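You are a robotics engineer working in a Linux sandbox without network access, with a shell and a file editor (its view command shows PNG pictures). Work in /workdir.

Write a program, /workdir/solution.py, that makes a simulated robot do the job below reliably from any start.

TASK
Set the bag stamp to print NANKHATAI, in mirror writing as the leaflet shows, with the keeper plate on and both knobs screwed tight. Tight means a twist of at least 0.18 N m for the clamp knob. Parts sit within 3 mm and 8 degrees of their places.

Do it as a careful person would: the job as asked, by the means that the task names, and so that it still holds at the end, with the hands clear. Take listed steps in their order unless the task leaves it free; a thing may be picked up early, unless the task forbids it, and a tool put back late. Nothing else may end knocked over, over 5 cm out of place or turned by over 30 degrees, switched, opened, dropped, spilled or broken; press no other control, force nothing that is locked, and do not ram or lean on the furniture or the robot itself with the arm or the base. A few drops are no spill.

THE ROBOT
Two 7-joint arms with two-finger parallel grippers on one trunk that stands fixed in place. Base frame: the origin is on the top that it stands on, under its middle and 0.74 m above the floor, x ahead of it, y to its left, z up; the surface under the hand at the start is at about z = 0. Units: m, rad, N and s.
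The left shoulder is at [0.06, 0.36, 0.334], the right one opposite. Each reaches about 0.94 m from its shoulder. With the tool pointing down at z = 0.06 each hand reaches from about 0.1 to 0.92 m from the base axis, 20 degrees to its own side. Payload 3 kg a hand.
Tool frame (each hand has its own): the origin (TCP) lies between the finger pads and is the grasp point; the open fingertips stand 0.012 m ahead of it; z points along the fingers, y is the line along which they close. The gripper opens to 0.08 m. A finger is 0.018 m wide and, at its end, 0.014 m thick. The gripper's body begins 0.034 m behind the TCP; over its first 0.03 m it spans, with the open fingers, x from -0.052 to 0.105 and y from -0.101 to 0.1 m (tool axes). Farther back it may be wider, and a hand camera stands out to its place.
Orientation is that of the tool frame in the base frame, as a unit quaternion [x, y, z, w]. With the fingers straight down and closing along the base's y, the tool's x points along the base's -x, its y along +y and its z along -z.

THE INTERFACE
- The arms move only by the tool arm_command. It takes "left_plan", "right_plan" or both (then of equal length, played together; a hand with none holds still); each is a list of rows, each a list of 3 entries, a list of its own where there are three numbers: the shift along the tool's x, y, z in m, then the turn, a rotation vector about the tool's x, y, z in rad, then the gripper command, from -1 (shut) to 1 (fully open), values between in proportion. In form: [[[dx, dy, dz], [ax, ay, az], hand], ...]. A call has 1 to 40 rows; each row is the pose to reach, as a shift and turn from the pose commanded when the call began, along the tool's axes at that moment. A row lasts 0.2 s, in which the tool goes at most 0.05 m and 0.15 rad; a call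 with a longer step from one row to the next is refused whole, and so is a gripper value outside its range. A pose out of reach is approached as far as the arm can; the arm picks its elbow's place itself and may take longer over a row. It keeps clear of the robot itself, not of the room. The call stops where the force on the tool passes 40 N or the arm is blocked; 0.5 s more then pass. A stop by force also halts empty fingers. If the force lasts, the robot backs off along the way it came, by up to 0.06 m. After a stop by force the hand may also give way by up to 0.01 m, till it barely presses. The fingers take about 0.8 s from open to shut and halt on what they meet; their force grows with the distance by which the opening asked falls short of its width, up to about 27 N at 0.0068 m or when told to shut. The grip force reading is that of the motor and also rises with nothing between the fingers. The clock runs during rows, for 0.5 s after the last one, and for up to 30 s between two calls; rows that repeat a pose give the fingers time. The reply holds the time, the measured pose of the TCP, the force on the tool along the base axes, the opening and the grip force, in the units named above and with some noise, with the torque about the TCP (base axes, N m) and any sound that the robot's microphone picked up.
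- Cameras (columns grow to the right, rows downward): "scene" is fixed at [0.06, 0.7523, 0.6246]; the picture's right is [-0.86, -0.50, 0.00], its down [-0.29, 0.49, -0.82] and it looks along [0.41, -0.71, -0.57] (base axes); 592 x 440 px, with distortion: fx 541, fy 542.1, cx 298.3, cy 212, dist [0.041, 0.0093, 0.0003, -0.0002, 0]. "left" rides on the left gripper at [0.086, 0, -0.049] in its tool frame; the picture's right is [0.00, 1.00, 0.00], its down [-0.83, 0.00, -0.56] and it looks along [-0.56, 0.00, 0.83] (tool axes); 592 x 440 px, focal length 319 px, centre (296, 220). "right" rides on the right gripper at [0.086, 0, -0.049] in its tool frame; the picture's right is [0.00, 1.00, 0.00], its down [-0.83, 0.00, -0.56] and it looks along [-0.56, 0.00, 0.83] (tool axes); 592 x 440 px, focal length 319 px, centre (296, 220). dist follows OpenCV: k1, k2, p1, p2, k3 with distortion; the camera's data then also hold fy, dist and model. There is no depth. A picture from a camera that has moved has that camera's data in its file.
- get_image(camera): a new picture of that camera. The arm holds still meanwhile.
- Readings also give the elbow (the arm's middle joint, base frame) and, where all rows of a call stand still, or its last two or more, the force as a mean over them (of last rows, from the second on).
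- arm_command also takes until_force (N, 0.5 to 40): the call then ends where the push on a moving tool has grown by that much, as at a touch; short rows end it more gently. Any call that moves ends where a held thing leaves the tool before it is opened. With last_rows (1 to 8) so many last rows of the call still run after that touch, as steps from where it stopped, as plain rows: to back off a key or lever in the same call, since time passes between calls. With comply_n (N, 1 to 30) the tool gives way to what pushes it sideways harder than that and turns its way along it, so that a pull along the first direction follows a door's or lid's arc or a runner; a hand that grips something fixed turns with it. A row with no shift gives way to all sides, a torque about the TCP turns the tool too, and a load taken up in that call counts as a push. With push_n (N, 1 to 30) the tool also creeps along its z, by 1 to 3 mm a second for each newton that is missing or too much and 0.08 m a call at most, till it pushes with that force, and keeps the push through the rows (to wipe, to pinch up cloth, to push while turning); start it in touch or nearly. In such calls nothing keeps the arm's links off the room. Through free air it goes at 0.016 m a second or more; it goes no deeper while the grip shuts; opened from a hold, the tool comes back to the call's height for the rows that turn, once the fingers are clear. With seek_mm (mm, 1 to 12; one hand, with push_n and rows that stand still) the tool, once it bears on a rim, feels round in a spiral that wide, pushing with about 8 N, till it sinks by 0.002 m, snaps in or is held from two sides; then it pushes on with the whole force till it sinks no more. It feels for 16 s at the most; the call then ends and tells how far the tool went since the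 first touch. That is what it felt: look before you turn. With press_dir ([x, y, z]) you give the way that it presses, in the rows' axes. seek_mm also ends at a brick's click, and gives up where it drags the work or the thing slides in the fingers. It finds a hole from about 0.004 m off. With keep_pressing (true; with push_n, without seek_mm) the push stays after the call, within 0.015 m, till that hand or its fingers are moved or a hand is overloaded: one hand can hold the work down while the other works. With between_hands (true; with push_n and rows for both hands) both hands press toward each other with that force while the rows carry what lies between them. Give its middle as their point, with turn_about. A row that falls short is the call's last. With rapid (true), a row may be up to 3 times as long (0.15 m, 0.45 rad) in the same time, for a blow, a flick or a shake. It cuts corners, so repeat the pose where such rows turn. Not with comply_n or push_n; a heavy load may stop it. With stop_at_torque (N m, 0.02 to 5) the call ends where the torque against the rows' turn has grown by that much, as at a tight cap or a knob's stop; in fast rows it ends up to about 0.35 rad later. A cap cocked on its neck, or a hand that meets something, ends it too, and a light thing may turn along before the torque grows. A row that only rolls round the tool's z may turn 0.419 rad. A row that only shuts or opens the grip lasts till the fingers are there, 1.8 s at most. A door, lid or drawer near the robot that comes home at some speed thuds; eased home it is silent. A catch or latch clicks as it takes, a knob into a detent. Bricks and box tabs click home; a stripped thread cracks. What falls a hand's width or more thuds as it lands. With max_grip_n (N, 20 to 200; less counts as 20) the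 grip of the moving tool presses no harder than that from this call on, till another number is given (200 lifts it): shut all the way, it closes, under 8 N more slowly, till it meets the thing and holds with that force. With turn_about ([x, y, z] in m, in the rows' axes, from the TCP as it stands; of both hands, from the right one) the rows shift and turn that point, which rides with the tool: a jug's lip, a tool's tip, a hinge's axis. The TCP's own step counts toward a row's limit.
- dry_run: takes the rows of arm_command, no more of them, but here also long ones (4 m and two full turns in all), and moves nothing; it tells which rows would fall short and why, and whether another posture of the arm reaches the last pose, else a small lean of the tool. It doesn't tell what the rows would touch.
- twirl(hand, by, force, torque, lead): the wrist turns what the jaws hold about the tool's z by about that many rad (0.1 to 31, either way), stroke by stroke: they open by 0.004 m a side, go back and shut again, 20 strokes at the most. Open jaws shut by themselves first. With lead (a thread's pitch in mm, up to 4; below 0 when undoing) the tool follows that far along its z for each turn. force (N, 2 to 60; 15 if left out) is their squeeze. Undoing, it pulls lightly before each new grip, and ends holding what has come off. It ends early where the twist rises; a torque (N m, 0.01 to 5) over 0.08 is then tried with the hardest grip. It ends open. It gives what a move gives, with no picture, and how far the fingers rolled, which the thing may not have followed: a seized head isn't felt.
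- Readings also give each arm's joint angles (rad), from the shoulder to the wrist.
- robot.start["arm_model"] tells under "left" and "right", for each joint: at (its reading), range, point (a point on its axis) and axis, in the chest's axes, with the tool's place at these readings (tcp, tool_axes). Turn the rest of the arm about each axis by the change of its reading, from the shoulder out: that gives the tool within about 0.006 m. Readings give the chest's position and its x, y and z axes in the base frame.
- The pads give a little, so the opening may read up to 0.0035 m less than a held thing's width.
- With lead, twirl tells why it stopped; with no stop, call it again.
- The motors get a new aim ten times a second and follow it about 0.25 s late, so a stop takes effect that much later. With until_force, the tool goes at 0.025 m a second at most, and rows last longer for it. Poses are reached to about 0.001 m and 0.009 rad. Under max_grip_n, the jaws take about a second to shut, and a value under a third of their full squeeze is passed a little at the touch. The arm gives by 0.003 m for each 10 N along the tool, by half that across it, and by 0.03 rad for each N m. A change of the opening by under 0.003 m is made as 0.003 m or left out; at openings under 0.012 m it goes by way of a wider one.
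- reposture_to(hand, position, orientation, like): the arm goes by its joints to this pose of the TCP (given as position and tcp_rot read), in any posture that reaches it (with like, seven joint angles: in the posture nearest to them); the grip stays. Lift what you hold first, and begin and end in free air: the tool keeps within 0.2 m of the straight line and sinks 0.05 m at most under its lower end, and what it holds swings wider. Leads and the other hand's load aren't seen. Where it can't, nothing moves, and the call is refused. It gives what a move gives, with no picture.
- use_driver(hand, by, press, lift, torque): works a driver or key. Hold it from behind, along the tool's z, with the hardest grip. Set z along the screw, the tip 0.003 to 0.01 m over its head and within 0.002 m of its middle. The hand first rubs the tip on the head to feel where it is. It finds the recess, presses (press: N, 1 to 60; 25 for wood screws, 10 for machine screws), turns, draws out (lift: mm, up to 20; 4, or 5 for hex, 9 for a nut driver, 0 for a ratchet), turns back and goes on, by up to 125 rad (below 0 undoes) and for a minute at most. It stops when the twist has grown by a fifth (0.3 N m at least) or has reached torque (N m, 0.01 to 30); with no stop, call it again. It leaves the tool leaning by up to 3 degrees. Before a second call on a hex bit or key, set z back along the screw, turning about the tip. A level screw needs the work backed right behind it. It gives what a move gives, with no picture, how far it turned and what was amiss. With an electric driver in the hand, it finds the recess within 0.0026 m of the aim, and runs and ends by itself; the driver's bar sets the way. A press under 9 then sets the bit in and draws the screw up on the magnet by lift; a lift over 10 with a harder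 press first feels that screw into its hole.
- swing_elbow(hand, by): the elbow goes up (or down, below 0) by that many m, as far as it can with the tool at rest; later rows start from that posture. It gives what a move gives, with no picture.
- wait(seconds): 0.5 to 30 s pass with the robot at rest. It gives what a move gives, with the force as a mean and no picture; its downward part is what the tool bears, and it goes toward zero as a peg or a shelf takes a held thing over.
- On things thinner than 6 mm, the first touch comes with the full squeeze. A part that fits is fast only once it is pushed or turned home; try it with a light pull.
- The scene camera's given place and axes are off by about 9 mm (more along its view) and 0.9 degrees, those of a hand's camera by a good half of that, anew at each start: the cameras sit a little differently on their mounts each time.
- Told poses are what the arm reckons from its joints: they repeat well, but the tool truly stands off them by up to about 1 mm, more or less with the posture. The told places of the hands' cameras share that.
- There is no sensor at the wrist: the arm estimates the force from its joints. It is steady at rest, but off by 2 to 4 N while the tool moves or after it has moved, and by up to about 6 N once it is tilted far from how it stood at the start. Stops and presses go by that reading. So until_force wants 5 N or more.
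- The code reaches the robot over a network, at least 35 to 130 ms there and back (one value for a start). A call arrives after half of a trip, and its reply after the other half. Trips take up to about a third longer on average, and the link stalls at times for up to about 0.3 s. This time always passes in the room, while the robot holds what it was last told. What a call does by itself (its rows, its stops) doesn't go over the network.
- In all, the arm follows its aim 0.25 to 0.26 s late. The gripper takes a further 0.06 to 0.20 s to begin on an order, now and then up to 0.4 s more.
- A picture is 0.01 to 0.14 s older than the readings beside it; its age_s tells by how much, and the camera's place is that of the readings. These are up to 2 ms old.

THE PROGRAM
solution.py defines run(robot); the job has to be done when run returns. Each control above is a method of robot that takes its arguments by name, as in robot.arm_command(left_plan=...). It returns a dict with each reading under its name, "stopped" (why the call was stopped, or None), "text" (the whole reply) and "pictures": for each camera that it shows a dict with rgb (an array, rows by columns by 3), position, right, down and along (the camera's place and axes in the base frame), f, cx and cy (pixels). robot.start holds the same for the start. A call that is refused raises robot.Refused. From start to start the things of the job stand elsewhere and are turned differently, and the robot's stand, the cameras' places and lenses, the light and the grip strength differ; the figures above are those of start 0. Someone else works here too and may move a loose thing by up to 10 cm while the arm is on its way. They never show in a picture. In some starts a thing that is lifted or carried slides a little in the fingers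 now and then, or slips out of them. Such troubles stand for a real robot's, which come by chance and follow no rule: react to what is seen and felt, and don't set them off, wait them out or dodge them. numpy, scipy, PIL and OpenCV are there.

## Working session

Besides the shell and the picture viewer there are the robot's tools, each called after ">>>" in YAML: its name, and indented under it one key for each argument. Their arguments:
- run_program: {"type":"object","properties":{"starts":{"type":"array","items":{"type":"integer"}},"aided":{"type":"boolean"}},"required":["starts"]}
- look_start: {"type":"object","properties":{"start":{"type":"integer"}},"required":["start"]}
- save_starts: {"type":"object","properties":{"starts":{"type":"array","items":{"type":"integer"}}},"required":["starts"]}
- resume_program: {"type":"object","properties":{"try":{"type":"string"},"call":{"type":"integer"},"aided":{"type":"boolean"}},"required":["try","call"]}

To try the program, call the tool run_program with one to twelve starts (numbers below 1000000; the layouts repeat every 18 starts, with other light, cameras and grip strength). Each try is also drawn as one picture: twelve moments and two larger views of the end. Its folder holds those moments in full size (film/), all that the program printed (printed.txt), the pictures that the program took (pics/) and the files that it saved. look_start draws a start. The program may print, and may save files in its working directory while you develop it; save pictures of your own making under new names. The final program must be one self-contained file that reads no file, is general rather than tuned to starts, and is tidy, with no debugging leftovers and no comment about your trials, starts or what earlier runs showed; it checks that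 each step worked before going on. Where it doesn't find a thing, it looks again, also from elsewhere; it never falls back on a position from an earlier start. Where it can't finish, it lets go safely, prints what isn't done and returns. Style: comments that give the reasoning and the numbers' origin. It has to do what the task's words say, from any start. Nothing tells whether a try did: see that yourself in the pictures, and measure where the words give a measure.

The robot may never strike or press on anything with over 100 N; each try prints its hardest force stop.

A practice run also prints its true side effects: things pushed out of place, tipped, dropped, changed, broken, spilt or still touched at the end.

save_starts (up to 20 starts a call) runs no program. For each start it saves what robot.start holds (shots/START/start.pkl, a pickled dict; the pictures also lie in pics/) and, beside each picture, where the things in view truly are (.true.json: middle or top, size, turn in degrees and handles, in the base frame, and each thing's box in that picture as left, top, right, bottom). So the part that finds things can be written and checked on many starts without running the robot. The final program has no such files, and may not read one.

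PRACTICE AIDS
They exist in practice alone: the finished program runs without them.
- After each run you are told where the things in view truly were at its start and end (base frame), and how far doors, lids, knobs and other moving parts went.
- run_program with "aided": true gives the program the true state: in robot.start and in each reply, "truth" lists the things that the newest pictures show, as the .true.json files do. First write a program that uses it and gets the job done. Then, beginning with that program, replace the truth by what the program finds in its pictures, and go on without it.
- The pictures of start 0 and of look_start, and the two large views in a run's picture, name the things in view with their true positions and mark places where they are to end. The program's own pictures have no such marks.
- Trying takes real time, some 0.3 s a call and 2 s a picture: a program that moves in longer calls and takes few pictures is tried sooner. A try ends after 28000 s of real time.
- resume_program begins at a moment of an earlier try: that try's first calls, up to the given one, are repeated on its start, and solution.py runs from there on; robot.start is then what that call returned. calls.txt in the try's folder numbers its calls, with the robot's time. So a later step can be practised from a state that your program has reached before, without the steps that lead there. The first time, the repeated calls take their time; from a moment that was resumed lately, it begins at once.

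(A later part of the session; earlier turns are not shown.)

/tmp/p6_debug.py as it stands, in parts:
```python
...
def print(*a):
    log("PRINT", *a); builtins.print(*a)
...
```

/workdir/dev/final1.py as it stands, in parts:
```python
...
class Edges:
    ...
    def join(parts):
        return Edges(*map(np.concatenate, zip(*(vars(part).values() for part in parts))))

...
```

>>> run_program:
  starts: [102,103,104,105,106,107,108,109,110,111,112,113]

```text
start 102: the program ran to its end; ended at 1244 s after 806 calls; force stops 0; side effects: none; picture: runs/031_start102/film.png
truly, at the start (base frame, m): stamp holder middle [0.307, -0.066, 0.017], turned 154.0 degrees; letter n block middle [0.43, 0.326, 0.013], turned -90.0 degrees; letter a block middle [0.309, 0.243, 0.024], turned -18.0 degrees; letter n block middle [0.198, 0.242, 0.007], turned -174.0 degrees; letter k block middle [0.478, 0.151, 0.007], turned -32.0 degrees; letter h block middle [0.316, 0.354, 0.011], turned 7.0 degrees; letter a block middle [0.412, 0.141, 0.024], turned 171.0 degrees; letter t block middle [0.188, 0.134, 0.011], turned 88.0 degrees; letter a block middle [0.365, 0.141, 0.024], turned -57.0 degrees; letter i block middle [0.383, 0.101, 0.024], turned -152.0 degrees; keeper plate middle [0.355, -0.315, 0.022], turned 0.0 degrees; clamp knob middle [0.352, -0.257, 0.014], turned -159.0 degrees; clamp knob middle [0.255, -0.44, 0.006], turned -167.0 degrees; stamp leaflet middle [0.62, -0.108, 0.133], turned -93.0 degrees; keeper board middle [0.355, -0.335, 0.01], turned -90.0 degrees; letter l block middle [0.405, 0.235, 0.024], turned -90.0 degrees
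truly, at the end (base frame, m): stamp holder middle [0.306, -0.069, 0.017], turned 153.0 degrees; letter n block middle [0.371, -0.102, 0.024], turned -28.0 degrees; letter a block middle [0.258, -0.045, 0.024], turned -27.0 degrees; letter n block middle [0.339, -0.085, 0.024], turned -27.0 degrees; letter k block middle [0.323, -0.077, 0.024], turned -27.0 degrees; letter h block middle [0.307, -0.069, 0.024], turned 153.0 degrees; letter a block middle [0.355, -0.093, 0.024], turned -27.0 degrees; letter t block middle [0.274, -0.053, 0.024], turned -27.0 degrees; letter a block middle [0.291, -0.061, 0.024], turned -27.0 degrees; letter i block middle [0.242, -0.037, 0.024], turned 153.0 degrees; keeper plate middle [0.306, -0.069, 0.02], turned -27.0 degrees; clamp knob middle [0.409, -0.121, 0.028], turned 165.0 degrees; clamp knob middle [0.204, -0.017, 0.028], turned 158.0 degrees; red towel middle [0.47, -0.584, 0.021], its own corners [[0.528, -0.678, 0.004], [0.454, -0.611, 0.001], [0.38, -0.579, 0.005], [0.515, -0.52, 0.007]], 20% lying open
there is no room to take the block that way
the block isn't where it was
the left arm finds no way to [0.178 0.134 0.073]
the left arm finds no way to [0.177 0.136 0.073]
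The stamp is set to print NANKHATAI.

start 103: the program ran to its end; ended at 1193 s after 757 calls; force stops 0; side effects: none; picture: runs/031_start103/film.png
truly, at the start (base frame, m): stamp holder middle [0.334, -0.02, 0.017], turned -101.0 degrees; letter n block middle [0.357, 0.243, 0.024], turned 124.0 degrees; letter a block middle [0.397, 0.177, 0.024], turned 109.0 degrees; letter n block middle [0.473, 0.28, 0.007], turned 10.0 degrees; letter k block middle [0.341, 0.193, 0.024], turned -69.0 degrees; letter h block middle [0.273, 0.315, 0.024], turned 160.0 degrees; letter a block middle [0.206, 0.325, 0.007], turned 160.0 degrees; letter t block middle [0.479, 0.221, 0.011], turned -84.0 degrees; letter a block middle [0.218, 0.202, 0.024], turned 93.0 degrees; letter i block middle [0.265, 0.371, 0.024], turned 47.0 degrees; keeper plate middle [0.356, -0.268, 0.022], turned -4.0 degrees; clamp knob middle [0.27, -0.325, 0.014], turned 153.0 degrees; clamp knob middle [0.36, -0.336, 0.014], turned -34.0 degrees; stamp leaflet middle [0.625, -0.077, 0.133], turned -91.0 degrees; letter l block middle [0.404, 0.289, 0.024], turned -95.0 degrees; letter board middle [0.332, 0.271, 0.004], turned -95.0 degrees
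truly, at the end (base frame, m): stamp holder middle [0.333, -0.017, 0.017], turned -102.0 degrees; letter n block middle [0.318, -0.088, 0.024], turned 78.0 degrees; letter a block middle [0.322, -0.07, 0.024], turned -103.0 degrees; letter n block middle [0.326, -0.053, 0.024], turned 77.0 degrees; letter k block middle [0.33, -0.035, 0.024], turned -103.0 degrees; letter h block middle [0.334, -0.017, 0.024], turned -102.0 degrees; letter a block middle [0.345, 0.035, 0.024], turned -102.0 degrees; letter t block middle [0.341, 0.018, 0.024], turned -102.0 degrees; letter a block middle [0.338, 0.0, 0.024], turned -102.0 degrees; letter i block middle [0.349, 0.053, 0.024], turned 78.0 degrees; keeper plate middle [0.334, -0.017, 0.02], turned -102.0 degrees; clamp knob middle [0.358, 0.095, 0.028], turned -33.0 degrees; clamp knob middle [0.309, -0.13, 0.028], turned -32.0 degrees; red towel middle [0.47, -0.534, 0.021], its own corners [[0.528, -0.628, 0.004], [0.454, -0.561, 0.001], [0.38, -0.529, 0.005], [0.515, -0.47, 0.007]], 20% lying open
the left arm refuses reposture_to: it found no way there; nothing moved
the left arm was stopped on its way: stopped (left hand): the held thing left the tool; the commanded pose is now the measured one
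the block was lost on the way
The stamp is set to print NANKHATAI.

start 104: the program ran to its end; ended at 1170 s after 734 calls; force stops 0; side effects: none; picture: runs/031_start104/film.png
truly, at the start (base frame, m): stamp holder middle [0.285, -0.133, 0.017], turned 17.0 degrees; letter n block middle [0.365, 0.079, 0.007], turned 168.0 degrees; letter a block middle [0.427, 0.152, 0.024], turned -4.0 degrees; letter n block middle [0.211, 0.327, 0.011], turned -95.0 degrees; letter k block middle [0.232, 0.157, 0.024], turned 34.0 degrees; letter h block middle [0.369, 0.174, 0.024], turned -85.0 degrees; letter a block middle [0.284, 0.089, 0.007], turned 121.0 degrees; letter t block middle [0.445, 0.325, 0.016], turned 78.0 degrees; letter a block middle [0.217, 0.298, 0.007], turned -43.0 degrees; letter i block middle [0.317, 0.17, 0.024], turned -97.0 degrees; keeper plate middle [0.346, -0.302, 0.022], turned -3.0 degrees; clamp knob middle [0.247, -0.449, 0.006], turned -59.0 degrees; clamp knob middle [0.349, -0.406, 0.014], turned 95.0 degrees; stamp leaflet middle [0.622, -0.185, 0.133], turned -90.0 degrees; keeper board middle [0.345, -0.322, 0.01], turned -93.0 degrees; letter l block middle [0.41, 0.23, 0.024], turned -102.0 degrees
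truly, at the end (base frame, m): stamp holder middle [0.282, -0.133, 0.017], turned 17.0 degrees; letter n block middle [0.213, -0.153, 0.024], turned -163.0 degrees; letter a block middle [0.299, -0.127, 0.024], turned -163.0 degrees; letter n block middle [0.247, -0.143, 0.024], turned -163.0 degrees; letter k block middle [0.265, -0.138, 0.024], turned -163.0 degrees; letter h block middle [0.282, -0.133, 0.024], turned -163.0 degrees; letter a block middle [0.334, -0.117, 0.024], turned -163.0 degrees; letter t block middle [0.316, -0.123, 0.024], turned -163.0 degrees; letter a block middle [0.23, -0.148, 0.024], turned -163.0 degrees; letter i block middle [0.351, -0.112, 0.024], turned -163.0 degrees; keeper plate middle [0.282, -0.133, 0.02], turned 17.0 degrees; clamp knob middle [0.392, -0.1, 0.028], turned 176.0 degrees; clamp knob middle [0.171, -0.166, 0.028], turned 91.0 degrees; red towel middle [0.47, -0.584, 0.021], its own corners [[0.528, -0.678, 0.004], [0.454, -0.61, 0.001], [0.38, -0.579, 0.005], [0.516, -0.52, 0.007]], 20% lying open
The stamp is set to print NANKHATAI.

start 105: the program ran to its end; ended at 1293 s after 864 calls; force stops 0; side effects: none; picture: runs/031_start105/film.png
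truly, at the start (base frame, m): stamp holder middle [0.332, 0.047, 0.017], turned 168.0 degrees; letter n block middle [0.308, 0.448, 0.007], turned -100.0 degrees; letter a block middle [0.192, 0.237, 0.007], turned 169.0 degrees; letter n block middle [0.416, 0.283, 0.024], turned -13.0 degrees; letter k block middle [0.402, 0.195, 0.013], turned 90.0 degrees; letter h block middle [0.201, 0.286, 0.007], turned 94.0 degrees; letter a block middle [0.37, 0.285, 0.024], turned -113.0 degrees; letter t block middle [0.2, 0.374, 0.007], turned 101.0 degrees; letter a block middle [0.337, 0.231, 0.024], turned 104.0 degrees; letter i block middle [0.327, 0.268, 0.024], turned -115.0 degrees; keeper plate middle [0.352, -0.176, 0.022], turned 10.0 degrees; clamp knob middle [0.398, -0.342, 0.006], turned -18.0 degrees; stamp leaflet middle [0.623, -0.057, 0.133], turned -90.0 degrees; letter l block middle [0.405, 0.335, 0.024], turned -90.0 degrees; letter board middle [0.335, 0.31, 0.004], turned -90.0 degrees; letter e block middle [0.265, 0.285, 0.024], turned -90.0 degrees
truly, at the end (base frame, m): stamp holder middle [0.332, 0.048, 0.017], turned 167.0 degrees; letter n block middle [0.367, 0.039, 0.024], turned -13.0 degrees; letter a block middle [0.314, 0.051, 0.024], turned -12.0 degrees; letter n block middle [0.402, 0.032, 0.024], turned -13.0 degrees; letter k block middle [0.35, 0.043, 0.024], turned -12.0 degrees; letter h block middle [0.332, 0.047, 0.024], turned 167.0 degrees; letter a block middle [0.385, 0.036, 0.024], turned -12.0 degrees; letter t block middle [0.297, 0.055, 0.024], turned -13.0 degrees; letter a block middle [0.279, 0.06, 0.024], turned -13.0 degrees; letter i block middle [0.262, 0.063, 0.024], turned 168.0 degrees; keeper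 plate middle [0.331, 0.047, 0.02], turned -13.0 degrees; clamp knob middle [0.22, 0.073, 0.028], turned 139.0 degrees; clamp knob middle [0.444, 0.022, 0.028], turned 9.0 degrees; red towel middle [0.47, -0.484, 0.021], its own corners [[0.528, -0.578, 0.004], [0.454, -0.511, 0.001], [0.38, -0.479, 0.005], [0.516, -0.421, 0.007]], 20% lying open; letter l block middle [0.405, 0.335, 0.024], turned -90.0 degrees
The stamp is set to print NANKHATAI.

start 106: the program ran to its end; ended at 1053 s after 716 calls; force stops 0; side effects: none; picture: runs/031_start106/film.png
truly, at the start (base frame, m): stamp holder middle [0.315, -0.015, 0.017], turned -178.0 degrees; letter n block middle [0.316, 0.121, 0.024], turned 81.0 degrees; letter a block middle [0.356, 0.287, 0.024], turned 117.0 degrees; letter n block middle [0.415, 0.315, 0.024], turned -132.0 degrees; letter k block middle [0.45, 0.073, 0.007], turned 122.0 degrees; letter h block middle [0.367, 0.177, 0.024], turned -13.0 degrees; letter a block middle [0.194, 0.31, 0.007], turned 13.0 degrees; letter t block middle [0.402, 0.145, 0.024], turned 142.0 degrees; letter a block middle [0.319, 0.194, 0.024], turned -130.0 degrees; letter i block middle [0.267, 0.074, 0.007], turned 161.0 degrees; keeper plate middle [0.355, -0.315, 0.022], turned 0.0 degrees; clamp knob middle [0.347, -0.259, 0.014], turned -95.0 degrees; clamp knob middle [0.247, -0.452, 0.006], turned 147.0 degrees; stamp leaflet middle [0.612, -0.071, 0.133], turned -91.0 degrees; letter l block middle [0.405, 0.235, 0.024], turned -90.0 degrees; letter board middle [0.335, 0.21, 0.004], turned -90.0 degrees
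truly, at the end (base frame, m): stamp holder middle [0.314, -0.015, 0.017], turned -179.0 degrees; letter n block middle [0.278, -0.016, 0.024], turned 2.0 degrees; letter a block middle [0.332, -0.014, 0.024], turned -179.0 degrees; letter n block middle [0.242, -0.016, 0.024], turned -179.0 degrees; letter k block middle [0.296, -0.015, 0.024], turned -179.0 degrees; letter h block middle [0.314, -0.015, 0.024], turned 1.0 degrees; letter a block middle [0.367, -0.014, 0.024], turned -179.0 degrees; letter t block middle [0.35, -0.014, 0.024], turned -179.0 degrees; letter a block middle [0.26, -0.016, 0.024], turned -179.0 degrees; letter i block middle [0.385, -0.013, 0.024], turned -179.0 degrees; keeper plate middle [0.313, -0.015, 0.02], turned 2.0 degrees; clamp knob middle [0.199, -0.017, 0.028], turned 72.0 degrees; clamp knob middle [0.429, -0.012, 0.028], turned 12.0 degrees; red towel middle [0.47, -0.584, 0.021], its own corners [[0.528, -0.678, 0.004], [0.454, -0.611, 0.001], [0.38, -0.579, 0.005], [0.515, -0.52, 0.007]], 20% lying open
there is no room to take the block that way
The stamp is set to print NANKHATAI.

start 107: the program ran to its end; ended at 1071 s after 680 calls; force stops 0; side effects: none; picture: runs/031_start107/film.png
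truly, at the start (base frame, m): stamp holder middle [0.341, -0.06, 0.017], turned 46.0 degrees; letter n block middle [0.424, 0.158, 0.024], turned -46.0 degrees; letter a block middle [0.237, 0.129, 0.024], turned 150.0 degrees; letter n block middle [0.273, 0.162, 0.024], turned -98.0 degrees; letter k block middle [0.285, 0.289, 0.024], turned 87.0 degrees; letter h block middle [0.363, 0.296, 0.024], turned -96.0 degrees; letter a block middle [0.431, 0.197, 0.024], turned -178.0 degrees; letter t block middle [0.25, 0.319, 0.024], turned -175.0 degrees; letter a block middle [0.485, 0.31, 0.011], turned 102.0 degrees; letter i block middle [0.416, 0.117, 0.024], turned 21.0 degrees; keeper plate middle [0.354, -0.311, 0.022], turned 0.0 degrees; clamp knob middle [0.232, -0.255, 0.014], turned -17.0 degrees; clamp knob middle [0.327, -0.454, 0.006], turned -107.0 degrees; stamp leaflet middle [0.612, -0.08, 0.133], turned -89.0 degrees; letter l block middle [0.408, 0.245, 0.024], turned -92.0 degrees; letter board middle [0.337, 0.222, 0.004], turned -92.0 degrees
truly, at the end (base frame, m): stamp holder middle [0.338, -0.064, 0.017], turned 46.0 degrees; letter n block middle [0.313, -0.09, 0.024], turned 46.0 degrees; letter a block middle [0.301, -0.103, 0.024], turned -134.0 degrees; letter n block middle [0.288, -0.116, 0.024], turned -134.0 degrees; letter k block middle [0.326, -0.077, 0.024], turned -134.0 degrees; letter h block middle [0.338, -0.064, 0.024], turned 46.0 degrees; letter a block middle [0.35, -0.051, 0.024], turned -134.0 degrees; letter t block middle [0.363, -0.038, 0.024], turned -134.0 degrees; letter a block middle [0.375, -0.025, 0.024], turned -134.0 degrees; letter i block middle [0.388, -0.012, 0.024], turned -134.0 degrees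; keeper plate middle [0.338, -0.065, 0.02], turned 46.0 degrees; clamp knob middle [0.417, 0.019, 0.028], turned 120.0 degrees; clamp knob middle [0.258, -0.147, 0.028], turned -60.0 degrees; red towel middle [0.47, -0.584, 0.021], its own corners [[0.528, -0.678, 0.004], [0.454, -0.611, 0.001], [0.38, -0.579, 0.005], [0.515, -0.52, 0.007]], 20% lying open
The stamp is set to print NANKHATAI.

start 108: the program ran to its end; ended at 1098 s after 712 calls; force stops 0; side effects: none; picture: runs/031_start108/film.png
truly, at the start (base frame, m): stamp holder middle [0.305, -0.105, 0.017], turned 152.0 degrees; letter n block middle [0.2, 0.206, 0.007], turned 52.0 degrees; letter a block middle [0.486, 0.326, 0.011], turned -71.0 degrees; letter n block middle [0.267, 0.27, 0.024], turned -124.0 degrees; letter k block middle [0.22, 0.095, 0.016], turned -93.0 degrees; letter h block middle [0.261, 0.116, 0.024], turned -32.0 degrees; letter a block middle [0.322, 0.355, 0.011], turned -164.0 degrees; letter t block middle [0.264, 0.31, 0.024], turned 10.0 degrees; letter a block middle [0.394, 0.063, 0.011], turned -174.0 degrees; letter i block middle [0.229, 0.291, 0.024], turned 174.0 degrees; keeper plate middle [0.363, -0.321, 0.022], turned -11.0 degrees; clamp knob middle [0.302, -0.248, 0.014], turned -153.0 degrees; clamp knob middle [0.275, -0.372, 0.014], turned -4.0 degrees; stamp leaflet middle [0.629, -0.112, 0.133], turned -89.0 degrees; letter l block middle [0.406, 0.236, 0.024], turned -91.0 degrees; letter board middle [0.336, 0.212, 0.004], turned -91.0 degrees
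truly, at the end (base frame, m): stamp holder middle [0.304, -0.101, 0.017], turned 152.0 degrees; letter n block middle [0.336, -0.118, 0.024], turned -28.0 degrees; letter a block middle [0.352, -0.126, 0.024], turned -28.0 degrees; letter n block middle [0.367, -0.135, 0.024], turned -28.0 degrees; letter k block middle [0.32, -0.109, 0.024], turned -28.0 degrees; letter h block middle [0.304, -0.101, 0.024], turned -28.0 degrees; letter a block middle [0.256, -0.076, 0.024], turned -28.0 degrees; letter t block middle [0.272, -0.084, 0.024], turned -28.0 degrees; letter a block middle [0.288, -0.093, 0.024], turned -28.0 degrees; letter i block middle [0.24, -0.068, 0.024], turned 152.0 degrees; keeper plate middle [0.304, -0.101, 0.02], turned -28.0 degrees; clamp knob middle [0.405, -0.155, 0.028], turned 21.0 degrees; clamp knob middle [0.202, -0.047, 0.028], turned 171.0 degrees; red towel middle [0.47, -0.584, 0.021], its own corners [[0.528, -0.678, 0.004], [0.454, -0.611, 0.001], [0.38, -0.579, 0.005], [0.515, -0.52, 0.007]], 20% lying open
The stamp is set to print NANKHATAI.

start 109: the program ran to its end; ended at 917 s after 616 calls; force stops 0; side effects: none; picture: runs/031_start109/film.png
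truly, at the start (base frame, m): stamp holder middle [0.345, 0.049, 0.017], turned -13.0 degrees; letter n block middle [0.403, 0.441, 0.007], turned 142.0 degrees; letter a block middle [0.352, 0.248, 0.024], turned -52.0 degrees; letter n block middle [0.338, 0.349, 0.024], turned -180.0 degrees; letter k block middle [0.303, 0.243, 0.024], turned 100.0 degrees; letter h block middle [0.443, 0.368, 0.024], turned -101.0 degrees; letter a block middle [0.252, 0.336, 0.024], turned -141.0 degrees; letter t block middle [0.352, 0.207, 0.024], turned 104.0 degrees; letter a block middle [0.349, 0.295, 0.024], turned 61.0 degrees; letter i block middle [0.33, 0.396, 0.024], turned -149.0 degrees; keeper plate middle [0.364, -0.229, 0.022], turned -3.0 degrees; clamp knob middle [0.379, -0.17, 0.014], turned 44.0 degrees; clamp knob middle [0.235, -0.298, 0.014], turned -113.0 degrees; stamp leaflet middle [0.625, 0.012, 0.133], turned -91.0 degrees; letter l block middle [0.405, 0.335, 0.024], turned -90.0 degrees; letter board middle [0.335, 0.31, 0.004], turned -90.0 degrees
truly, at the end (base frame, m): stamp holder middle [0.344, 0.049, 0.017], turned -14.0 degrees; letter n block middle [0.379, 0.04, 0.024], turned -14.0 degrees; letter a block middle [0.396, 0.036, 0.024], turned -14.0 degrees; letter n block middle [0.414, 0.032, 0.024], turned 166.0 degrees; letter k block middle [0.361, 0.044, 0.024], turned -13.0 degrees; letter h block middle [0.344, 0.049, 0.024], turned 167.0 degrees; letter a block middle [0.291, 0.061, 0.024], turned -14.0 degrees; letter t block middle [0.309, 0.057, 0.024], turned -14.0 degrees; letter a block middle [0.326, 0.053, 0.024], turned -13.0 degrees; letter i block middle [0.274, 0.066, 0.024], turned -14.0 degrees; keeper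 plate middle [0.344, 0.048, 0.02], turned -14.0 degrees; clamp knob middle [0.456, 0.021, 0.028], turned -12.0 degrees; clamp knob middle [0.232, 0.076, 0.028], turned -77.0 degrees; red towel middle [0.47, -0.484, 0.021], its own corners [[0.528, -0.578, 0.004], [0.454, -0.51, 0.001], [0.38, -0.479, 0.005], [0.516, -0.42, 0.007]], 20% lying open; letter l block middle [0.405, 0.335, 0.024], turned -90.0 degrees
The stamp is set to print NANKHATAI.

start 110: the program ran to its end; ended at 948 s after 620 calls; force stops 0; side effects: none; picture: runs/031_start110/film.png
truly, at the start (base frame, m): stamp holder middle [0.3, 0.006, 0.017], turned -19.0 degrees; letter n block middle [0.354, 0.293, 0.024], turned 94.0 degrees; letter a block middle [0.33, 0.365, 0.024], turned 121.0 degrees; letter n block middle [0.369, 0.455, 0.024], turned 36.0 degrees; letter k block middle [0.275, 0.435, 0.024], turned -107.0 degrees; letter h block middle [0.34, 0.331, 0.024], turned 115.0 degrees; letter a block middle [0.377, 0.248, 0.016], turned -23.0 degrees; letter t block middle [0.418, 0.465, 0.024], turned 130.0 degrees; letter a block middle [0.19, 0.453, 0.007], turned -13.0 degrees; letter i block middle [0.418, 0.349, 0.024], turned 111.0 degrees; keeper plate middle [0.355, -0.165, 0.022], turned 0.0 degrees; clamp knob middle [0.421, -0.232, 0.014], turned -71.0 degrees; clamp knob middle [0.387, -0.104, 0.014], turned 142.0 degrees; stamp leaflet middle [0.616, 0.08, 0.133], turned -88.0 degrees; letter e block middle [0.27, 0.348, 0.024], turned -83.0 degrees; letter l block middle [0.403, 0.416, 0.024], turned -83.0 degrees
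truly, at the end (base frame, m): stamp holder middle [0.303, 0.005, 0.017], turned -19.0 degrees; letter n block middle [0.337, -0.007, 0.024], turned -19.0 degrees; letter a block middle [0.285, 0.01, 0.024], turned -19.0 degrees; letter n block middle [0.371, -0.019, 0.024], turned -19.0 degrees; letter k block middle [0.32, -0.002, 0.024], turned -18.0 degrees; letter h block middle [0.302, 0.004, 0.024], turned -19.0 degrees; letter a block middle [0.354, -0.013, 0.024], turned -19.0 degrees; letter t block middle [0.268, 0.016, 0.024], turned -19.0 degrees; letter a block middle [0.252, 0.022, 0.024], turned -19.0 degrees; letter i block middle [0.234, 0.028, 0.024], turned 161.0 degrees; keeper plate middle [0.303, 0.004, 0.02], turned -18.0 degrees; clamp knob middle [0.194, 0.042, 0.028], turned -42.0 degrees; clamp knob middle [0.411, -0.033, 0.028], turned 83.0 degrees; letter l block middle [0.403, 0.416, 0.024], turned -83.0 degrees; red towel middle [0.47, -0.434, 0.021], its own corners [[0.528, -0.528, 0.004], [0.454, -0.46, 0.001], [0.38, -0.429, 0.005], [0.516, -0.37, 0.007]], 20% lying open; letter board middle [0.337, 0.382, 0.004], turned -83.0 degrees
The stamp is set to print NANKHATAI.

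start 111: the program ran to its end; ended at 1158 s after 763 calls; force stops 0; side effects: none; picture: runs/031_start111/film.png
truly, at the start (base frame, m): stamp holder middle [0.303, -0.138, 0.017], turned 8.0 degrees; letter n block middle [0.285, 0.264, 0.024], turned 13.0 degrees; letter a block middle [0.417, 0.3, 0.024], turned 173.0 degrees; letter n block middle [0.243, 0.269, 0.024], turned 131.0 degrees; letter k block middle [0.483, 0.269, 0.011], turned 79.0 degrees; letter h block middle [0.325, 0.131, 0.024], turned -121.0 degrees; letter a block middle [0.382, 0.159, 0.024], turned -48.0 degrees; letter t block middle [0.279, 0.071, 0.007], turned -141.0 degrees; letter a block middle [0.404, 0.08, 0.007], turned 68.0 degrees; letter i block middle [0.463, 0.239, 0.007], turned -170.0 degrees; keeper plate middle [0.353, -0.297, 0.022], turned 1.0 degrees; clamp knob middle [0.233, -0.409, 0.011], turned -57.0 degrees; clamp knob middle [0.31, -0.351, 0.014], turned -156.0 degrees; stamp leaflet middle [0.622, -0.03, 0.133], turned -92.0 degrees; keeper board middle [0.353, -0.317, 0.01], turned -89.0 degrees; letter l block middle [0.405, 0.235, 0.024], turned -90.0 degrees
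truly, at the end (base frame, m): stamp holder middle [0.304, -0.139, 0.017], turned 9.0 degrees; letter n block middle [0.233, -0.151, 0.024], turned 9.0 degrees; letter a block middle [0.357, -0.13, 0.024], turned -171.0 degrees; letter n block middle [0.269, -0.145, 0.024], turned -171.0 degrees; letter k block middle [0.286, -0.142, 0.024], turned -170.0 degrees; letter h block middle [0.304, -0.139, 0.024], turned 9.0 degrees; letter a block middle [0.251, -0.148, 0.024], turned -171.0 degrees; letter t block middle [0.34, -0.133, 0.024], turned -171.0 degrees; letter a block middle [0.322, -0.136, 0.024], turned -170.0 degrees; letter i block middle [0.375, -0.127, 0.024], turned 9.0 degrees; keeper plate middle [0.304, -0.14, 0.02], turned 9.0 degrees; clamp knob middle [0.417, -0.121, 0.028], turned -32.0 degrees; clamp knob middle [0.19, -0.158, 0.028], turned -123.0 degrees; red towel middle [0.47, -0.584, 0.021], its own corners [[0.528, -0.678, 0.004], [0.454, -0.61, 0.001], [0.38, -0.579, 0.005], [0.516, -0.52, 0.007]], 20% lying open
The stamp is set to print NANKHATAI.

start 112: the program ran to its end; ended at 1474 s after 933 calls; force stops 0; side effects: none; picture: runs/031_start112/film.png
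truly, at the start (base frame, m): stamp holder middle [0.309, 0.056, 0.017], turned -158.0 degrees; letter n block middle [0.31, 0.327, 0.024], turned -46.0 degrees; letter a block middle [0.366, 0.354, 0.024], turned -55.0 degrees; letter n block middle [0.385, 0.461, 0.011], turned 162.0 degrees; letter k block middle [0.325, 0.368, 0.024], turned 120.0 degrees; letter h block middle [0.26, 0.181, 0.007], turned -118.0 degrees; letter a block middle [0.226, 0.345, 0.024], turned 35.0 degrees; letter t block middle [0.324, 0.461, 0.011], turned 177.0 degrees; letter a block middle [0.332, 0.155, 0.007], turned 20.0 degrees; letter i block middle [0.313, 0.242, 0.024], turned 28.0 degrees; keeper plate middle [0.343, -0.203, 0.022], turned 1.0 degrees; stamp leaflet middle [0.609, -0.041, 0.133], turned -90.0 degrees; letter l block middle [0.405, 0.335, 0.024], turned -90.0 degrees; letter board middle [0.335, 0.31, 0.004], turned -90.0 degrees; letter e block middle [0.265, 0.285, 0.024], turned -90.0 degrees; keeper board middle [0.344, -0.223, 0.01], turned -89.0 degrees
truly, at the end (base frame, m): stamp holder middle [0.307, 0.056, 0.017], turned -159.0 degrees; letter k block middle [0.29, 0.049, 0.024], turned -159.0 degrees; letter h block middle [0.307, 0.056, 0.024], turned -159.0 degrees; letter a block middle [0.324, 0.062, 0.024], turned -159.0 degrees; letter t block middle [0.34, 0.069, 0.024], turned -159.0 degrees; letter a block middle [0.357, 0.075, 0.024], turned -159.0 degrees; letter i block middle [0.374, 0.082, 0.024], turned -159.0 degrees; keeper plate middle [0.306, 0.056, 0.02], turned 21.0 degrees; clamp knob middle [0.414, 0.098, 0.028], turned -71.0 degrees; red towel middle [0.47, -0.484, 0.021], its own corners [[0.528, -0.578,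 0.004], [0.454, -0.51, 0.001], [0.38, -0.479, 0.005], [0.516, -0.42, 0.007]], 20% lying open; letter l block middle [0.405, 0.335, 0.024], turned -90.0 degrees
nothing can be taken for letter 7 (T)
The stamp is set to print NANKHATAI.

start 113: the program ran to its end; ended at 1074 s after 716 calls; force stops 0; side effects: none; picture: runs/031_start113/film.png
truly, at the start (base frame, m): stamp holder middle [0.309, 0.037, 0.017], turned 41.0 degrees; letter n block middle [0.298, 0.318, 0.024], turned 70.0 degrees; letter a block middle [0.321, 0.214, 0.024], turned 128.0 degrees; letter n block middle [0.381, 0.408, 0.024], turned 97.0 degrees; letter k block middle [0.417, 0.352, 0.007], turned 96.0 degrees; letter h block middle [0.332, 0.407, 0.024], turned 55.0 degrees; letter a block middle [0.186, 0.226, 0.024], turned -125.0 degrees; letter t block middle [0.237, 0.385, 0.024], turned -18.0 degrees; letter a block middle [0.38, 0.247, 0.024], turned -63.0 degrees; letter i block middle [0.382, 0.198, 0.024], turned -95.0 degrees; keeper plate middle [0.3, -0.201, 0.022], turned -3.0 degrees; clamp knob middle [0.339, -0.153, 0.014], turned -79.0 degrees; clamp knob middle [0.284, -0.347, 0.006], turned -114.0 degrees; stamp leaflet middle [0.568, 0.029, 0.133], turned -90.0 degrees; letter l block middle [0.351, 0.327, 0.024], turned -89.0 degrees; keeper board middle [0.299, -0.221, 0.01], turned -93.0 degrees
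truly, at the end (base frame, m): stamp holder middle [0.309, 0.038, 0.017], turned 40.0 degrees; letter n block middle [0.281, 0.014, 0.024], turned -140.0 degrees; letter a block middle [0.322, 0.049, 0.024], turned -140.0 degrees; letter n block middle [0.254, -0.009, 0.024], turned 40.0 degrees; letter k block middle [0.295, 0.026, 0.024], turned -140.0 degrees; letter h block middle [0.309, 0.038, 0.024], turned -140.0 degrees; letter a block middle [0.35, 0.072, 0.024], turned -140.0 degrees; letter t block middle [0.336, 0.061, 0.024], turned -140.0 degrees; letter a block middle [0.268, 0.003, 0.024], turned -140.0 degrees; letter i block middle [0.363, 0.084, 0.024], turned 40.0 degrees; keeper plate middle [0.308, 0.037, 0.02], turned -140.0 degrees; clamp knob middle [0.221, -0.037, 0.028], turned -61.0 degrees; clamp knob middle [0.396, 0.112, 0.028], turned 26.0 degrees; red towel middle [0.42, -0.484, 0.021], its own corners [[0.478, -0.578, 0.004], [0.404, -0.511, 0.001], [0.33, -0.479, 0.005], [0.465, -0.42, 0.007]], 20% lying open; letter l block middle [0.351, 0.327, 0.024], turned -89.0 degrees
the left arm was stopped on its way: stopped (left hand): the held thing left the tool; the commanded pose is now the measured one
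the block A was lost on the way
the left arm refuses reposture_to: it found no way there; nothing moved
The stamp is set to print NANKHATAI.
```

```bash
cd /workdir; cat > dev/chk.py <<'E'
import numpy as np,sys
def check(name,h,items):
    th=np.radians([i[3] for i in items if i[0]=='k'][0]); hy=np.radians(h[2]); hy+=np.pi*round((th-hy)/np.pi)
    ax=np.array([[np.cos(hy),np.sin(hy)],[-np.sin(hy),np.cos(hy)]]); word={}; e=a=0; kn=0
    for l,x,y,yaw in items:
        u=ax@(np.array([x,y])-h[:2])*1e3; d=(yaw-np.degrees(hy)+180)%360-180
        if l in 'nhiP': d=(d+90)%180-90
        if l=='O': e=max(e,np.hypot(abs(u[0])-115,u[1])); kn+=1; continue
        k=0 if l=='P' else round(u[0]/18); e=max(e,np.hypot(u[0]-18*k,u[1])); a=max(a,abs(d))
        if l!='P': word[4-k]=l.upper()
    print(name,''.join(word.get(k,'.') for k in range(9)),'knobs',kn,'worst %.1f mm %.0f deg'%(e,a))
for line in sys.stdin:
    if line.strip():
        n,h,*r=line.split(';'); check(n,np.array(h.split(),float),[(s.split()[0],*map(float,s.split()[1:])) for s in r])
E
python3 dev/chk.py <<'E'
102;.306 -.069 153;n .371 -.102 -28;a .258 -.045 -27;n .339 -.085 -27;k .323 -.077 -27;h .307 -.069 153;a .355 -.093 -27;t .274 -.053 -27;a .291 -.061 -27;i .242 -.037 153;P .306 -.069 -27;O .409 -.121 0;O .204 -.017 0
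103;.333 -.017 -102;n .318 -.088 78;a .322 -.07 -103;n .326 -.053 77;k .33 -.035 -103;h .334 -.017 -102;a .345 .035 -102;t .341 .018 -102;a .338 0 -102;i .349 .053 78;P .334 -.017 -102;O .358 .095 0;O .309 -.13 0
104;.282 -.133 17;n .213 -.153 -163;a .299 -.127 -163;n .247 -.143 -163;k .265 -.138 -163;h .282 -.133 -163;a .334 -.117 -163;t .316 -.123 -163;a .23 -.148 -163;i .351 -.112 -163;P .282 -.133 17;O .392 -.1 0;O .171 -.166 0
105;.332 .048 167;n .367 .039 -13;a .314 .051 -12;n .402 .032 -13;k .35 .043 -12;h .332 .047 167;a .385 .036 -12;t .297 .055 -13;a .279 .06 -13;i .262 .063 168;P .331 .047 -13;O .22 .073 0;O .444 .022 0
106;.314 -.015 -179;n .278 -.016 2;a .332 -.014 -179;n .242 -.016 -179;k .296 -.015 -179;h .314 -.015 1;a .367 -.014 -179;t .35 -.014 -179;a .26 -.016 -179;i .385 -.013 -179;P .313 -.015 2;O .199 -.017 0;O .429 -.012 0
107;.338 -.064 46;n .313 -.09 46;a .301 -.103 -134;n .288 -.116 -134;k .326 -.077 -134;h .338 -.064 46;a .35 -.051 -134;t .363 -.038 -134;a .375 -.025 -134;i .388 -.012 -134;P .338 -.065 46;O .417 .019 0;O .258 -.147 0
108;.304 -.101 152;n .336 -.118 -28;a .352 -.126 -28;n .367 -.135 -28;k .32 -.109 -28;h .304 -.101 -28;a .256 -.076 -28;t .272 -.084 -28;a .288 -.093 -28;i .24 -.068 152;P .304 -.101 -28;O .405 -.155 0;O .202 -.047 0
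109;.344 .049 -14;n .379 .04 -14;a .396 .036 -14;n .414 .032 166;k .361 .044 -13;h .344 .049 167;a .291 .061 -14;t .309 .057 -14;a .326 .053 -13;i .274 .066 -14;P .344 .048 -14;O .456 .021 0;O .232 .076 0
110;.303 .005 -19;n .337 -.007 -19;a .285 .01 -19;n .371 -.019 -19;k .32 -.002 -18;h .302 .004 -19;a .354 -.013 -19;t .268 .016 -19;a .252 .022 -19;i .234 .028 161;P .303 .004 -18;O .194 .042 0;O .411 -.033 0
111;.304 -.139 9;n .233 -.151 9;a .357 -.13 -171;n .269 -.145 -171;k .286 -.142 -170;h .304 -.139 9;a .251 -.148 -171;t .34 -.133 -171;a .322 -.136 -170;i .375 -.127 9;P .304 -.14 9;O .417 -.121 0;O .19 -.158 0
112;.307 .056 -159;k .29 .049 -159;h .307 .056 -159;a .324 .062 -159;t .34 .069 -159;a .357 .075 -159;i .374 .082 -159;P .306 .056 21;O .414 .098 0
113;.309 .038 40;n .281 .014 -140;a .322 .049 -140;n .254 -.009 40;k .295 .026 -140;h .309 .038 -140;a .35 .072 -140;t .336 .061 -140;a .268 .003 -140;i .363 .084 40;P .308 .037 -140;O .221 -.037 0;O .396 .112 0
E
python3 - <<'E'
import cv2,glob,numpy as np
ims=[]
for s in range(102,114):
    f=sorted(glob.glob(f'/workdir/runs/031_start{s}/film/*.png'))[-1]; im=cv2.imread(f); im=cv2.resize(im,(444,330),interpolation=cv2.INTER_AREA); cv2.putText(im,str(s),(5,20),0,.7,(0,255,0),2); ims.append(im)
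cv2.imwrite('/workdir/v/a.png',np.vstack([np.hstack(ims[k:k+3]) for k in range(0,12,3)]))
print(sorted(glob.glob('/workdir/runs/031_start112/pics/*.png'))[-5:], len(glob.glob('/workdir/runs/031_start112/pics/*.png')))
E
```

```text
102 NANKHATAI knobs 2 worst 1.1 mm 1 deg
103 NANKHATAI knobs 2 worst 1.4 mm 1 deg
104 NANKHATAI knobs 2 worst 1.2 mm 0 deg
105 NANKHATAI knobs 2 worst 1.4 mm 1 deg
106 NANKHATAI knobs 2 worst 1.2 mm 1 deg
107 NANKHATAI knobs 2 worst 1.0 mm 0 deg
108 NANKHATAI knobs 2 worst 0.9 mm 0 deg
109 NANKHATAI knobs 2 worst 1.2 mm 1 deg
110 NANKHATAI knobs 2 worst 1.4 mm 1 deg
111 NANKHATAI knobs 2 worst 1.1 mm 1 deg
112 ...KHATAI knobs 1 worst 1.0 mm 0 deg
113 NANKHATAI knobs 2 worst 1.4 mm 0 deg
['/workdir/runs/031_start112/pics/889_right.png', '/workdir/runs/031_start112/pics/896_right.png', '/workdir/runs/031_start112/pics/904_right.png', '/workdir/runs/031_start112/pics/915_left.png', '/workdir/runs/031_start112/pics/986_left.png'] 160
```

View /workdir/v/a.png

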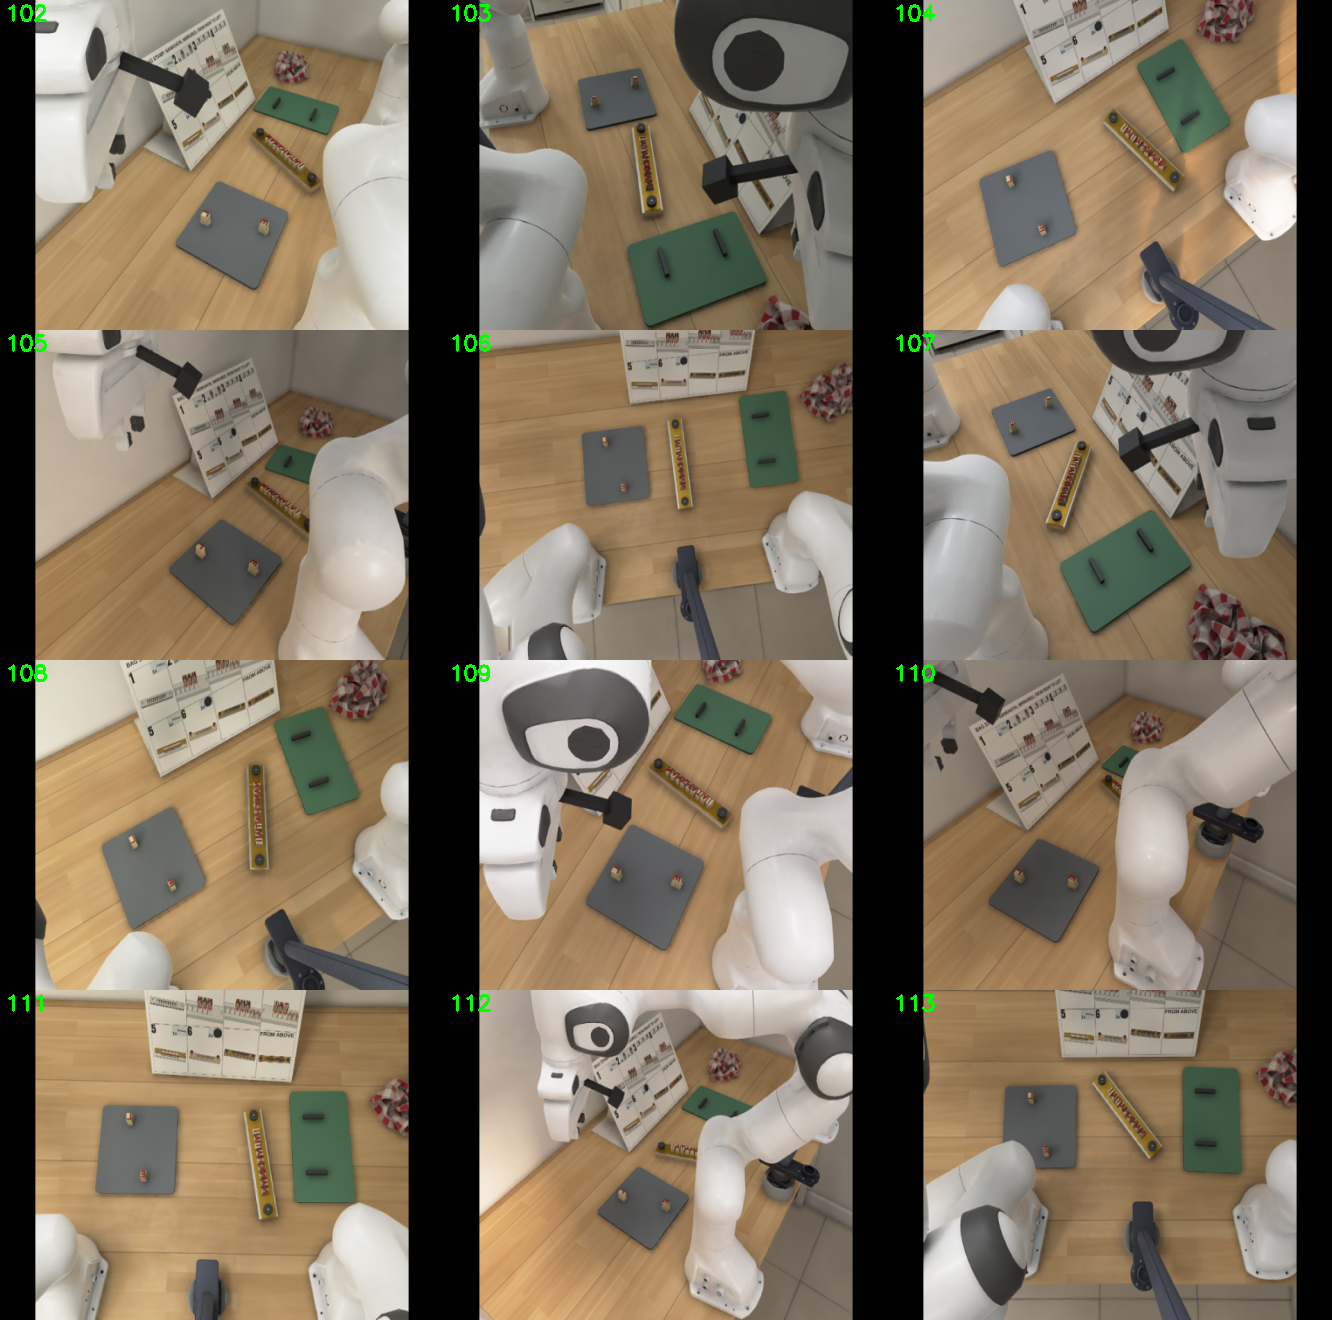

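```bash
cd /workdir; python3 - <<'E'
import cv2,glob,numpy as np
F=sorted(glob.glob('/workdir/runs/031_start112/pics/*.png'))[-8:]; print(F)
ims=[cv2.imread(f) for f in F[:2]+F[-6:][0:1]+F[-3:]]
cv2.imwrite('/workdir/v/a.png',np.vstack([np.hstack(ims[k:k+2]) for k in range(0,6,2)]))
E
```

```text
['/workdir/runs/031_start112/pics/868_right.png', '/workdir/runs/031_start112/pics/874_right.png', '/workdir/runs/031_start112/pics/880_right.png', '/workdir/runs/031_start112/pics/889_right.png', '/workdir/runs/031_start112/pics/896_right.png', '/workdir/runs/031_start112/pics/904_right.png', '/workdir/runs/031_start112/pics/915_left.png', '/workdir/runs/031_start112/pics/986_left.png']
```

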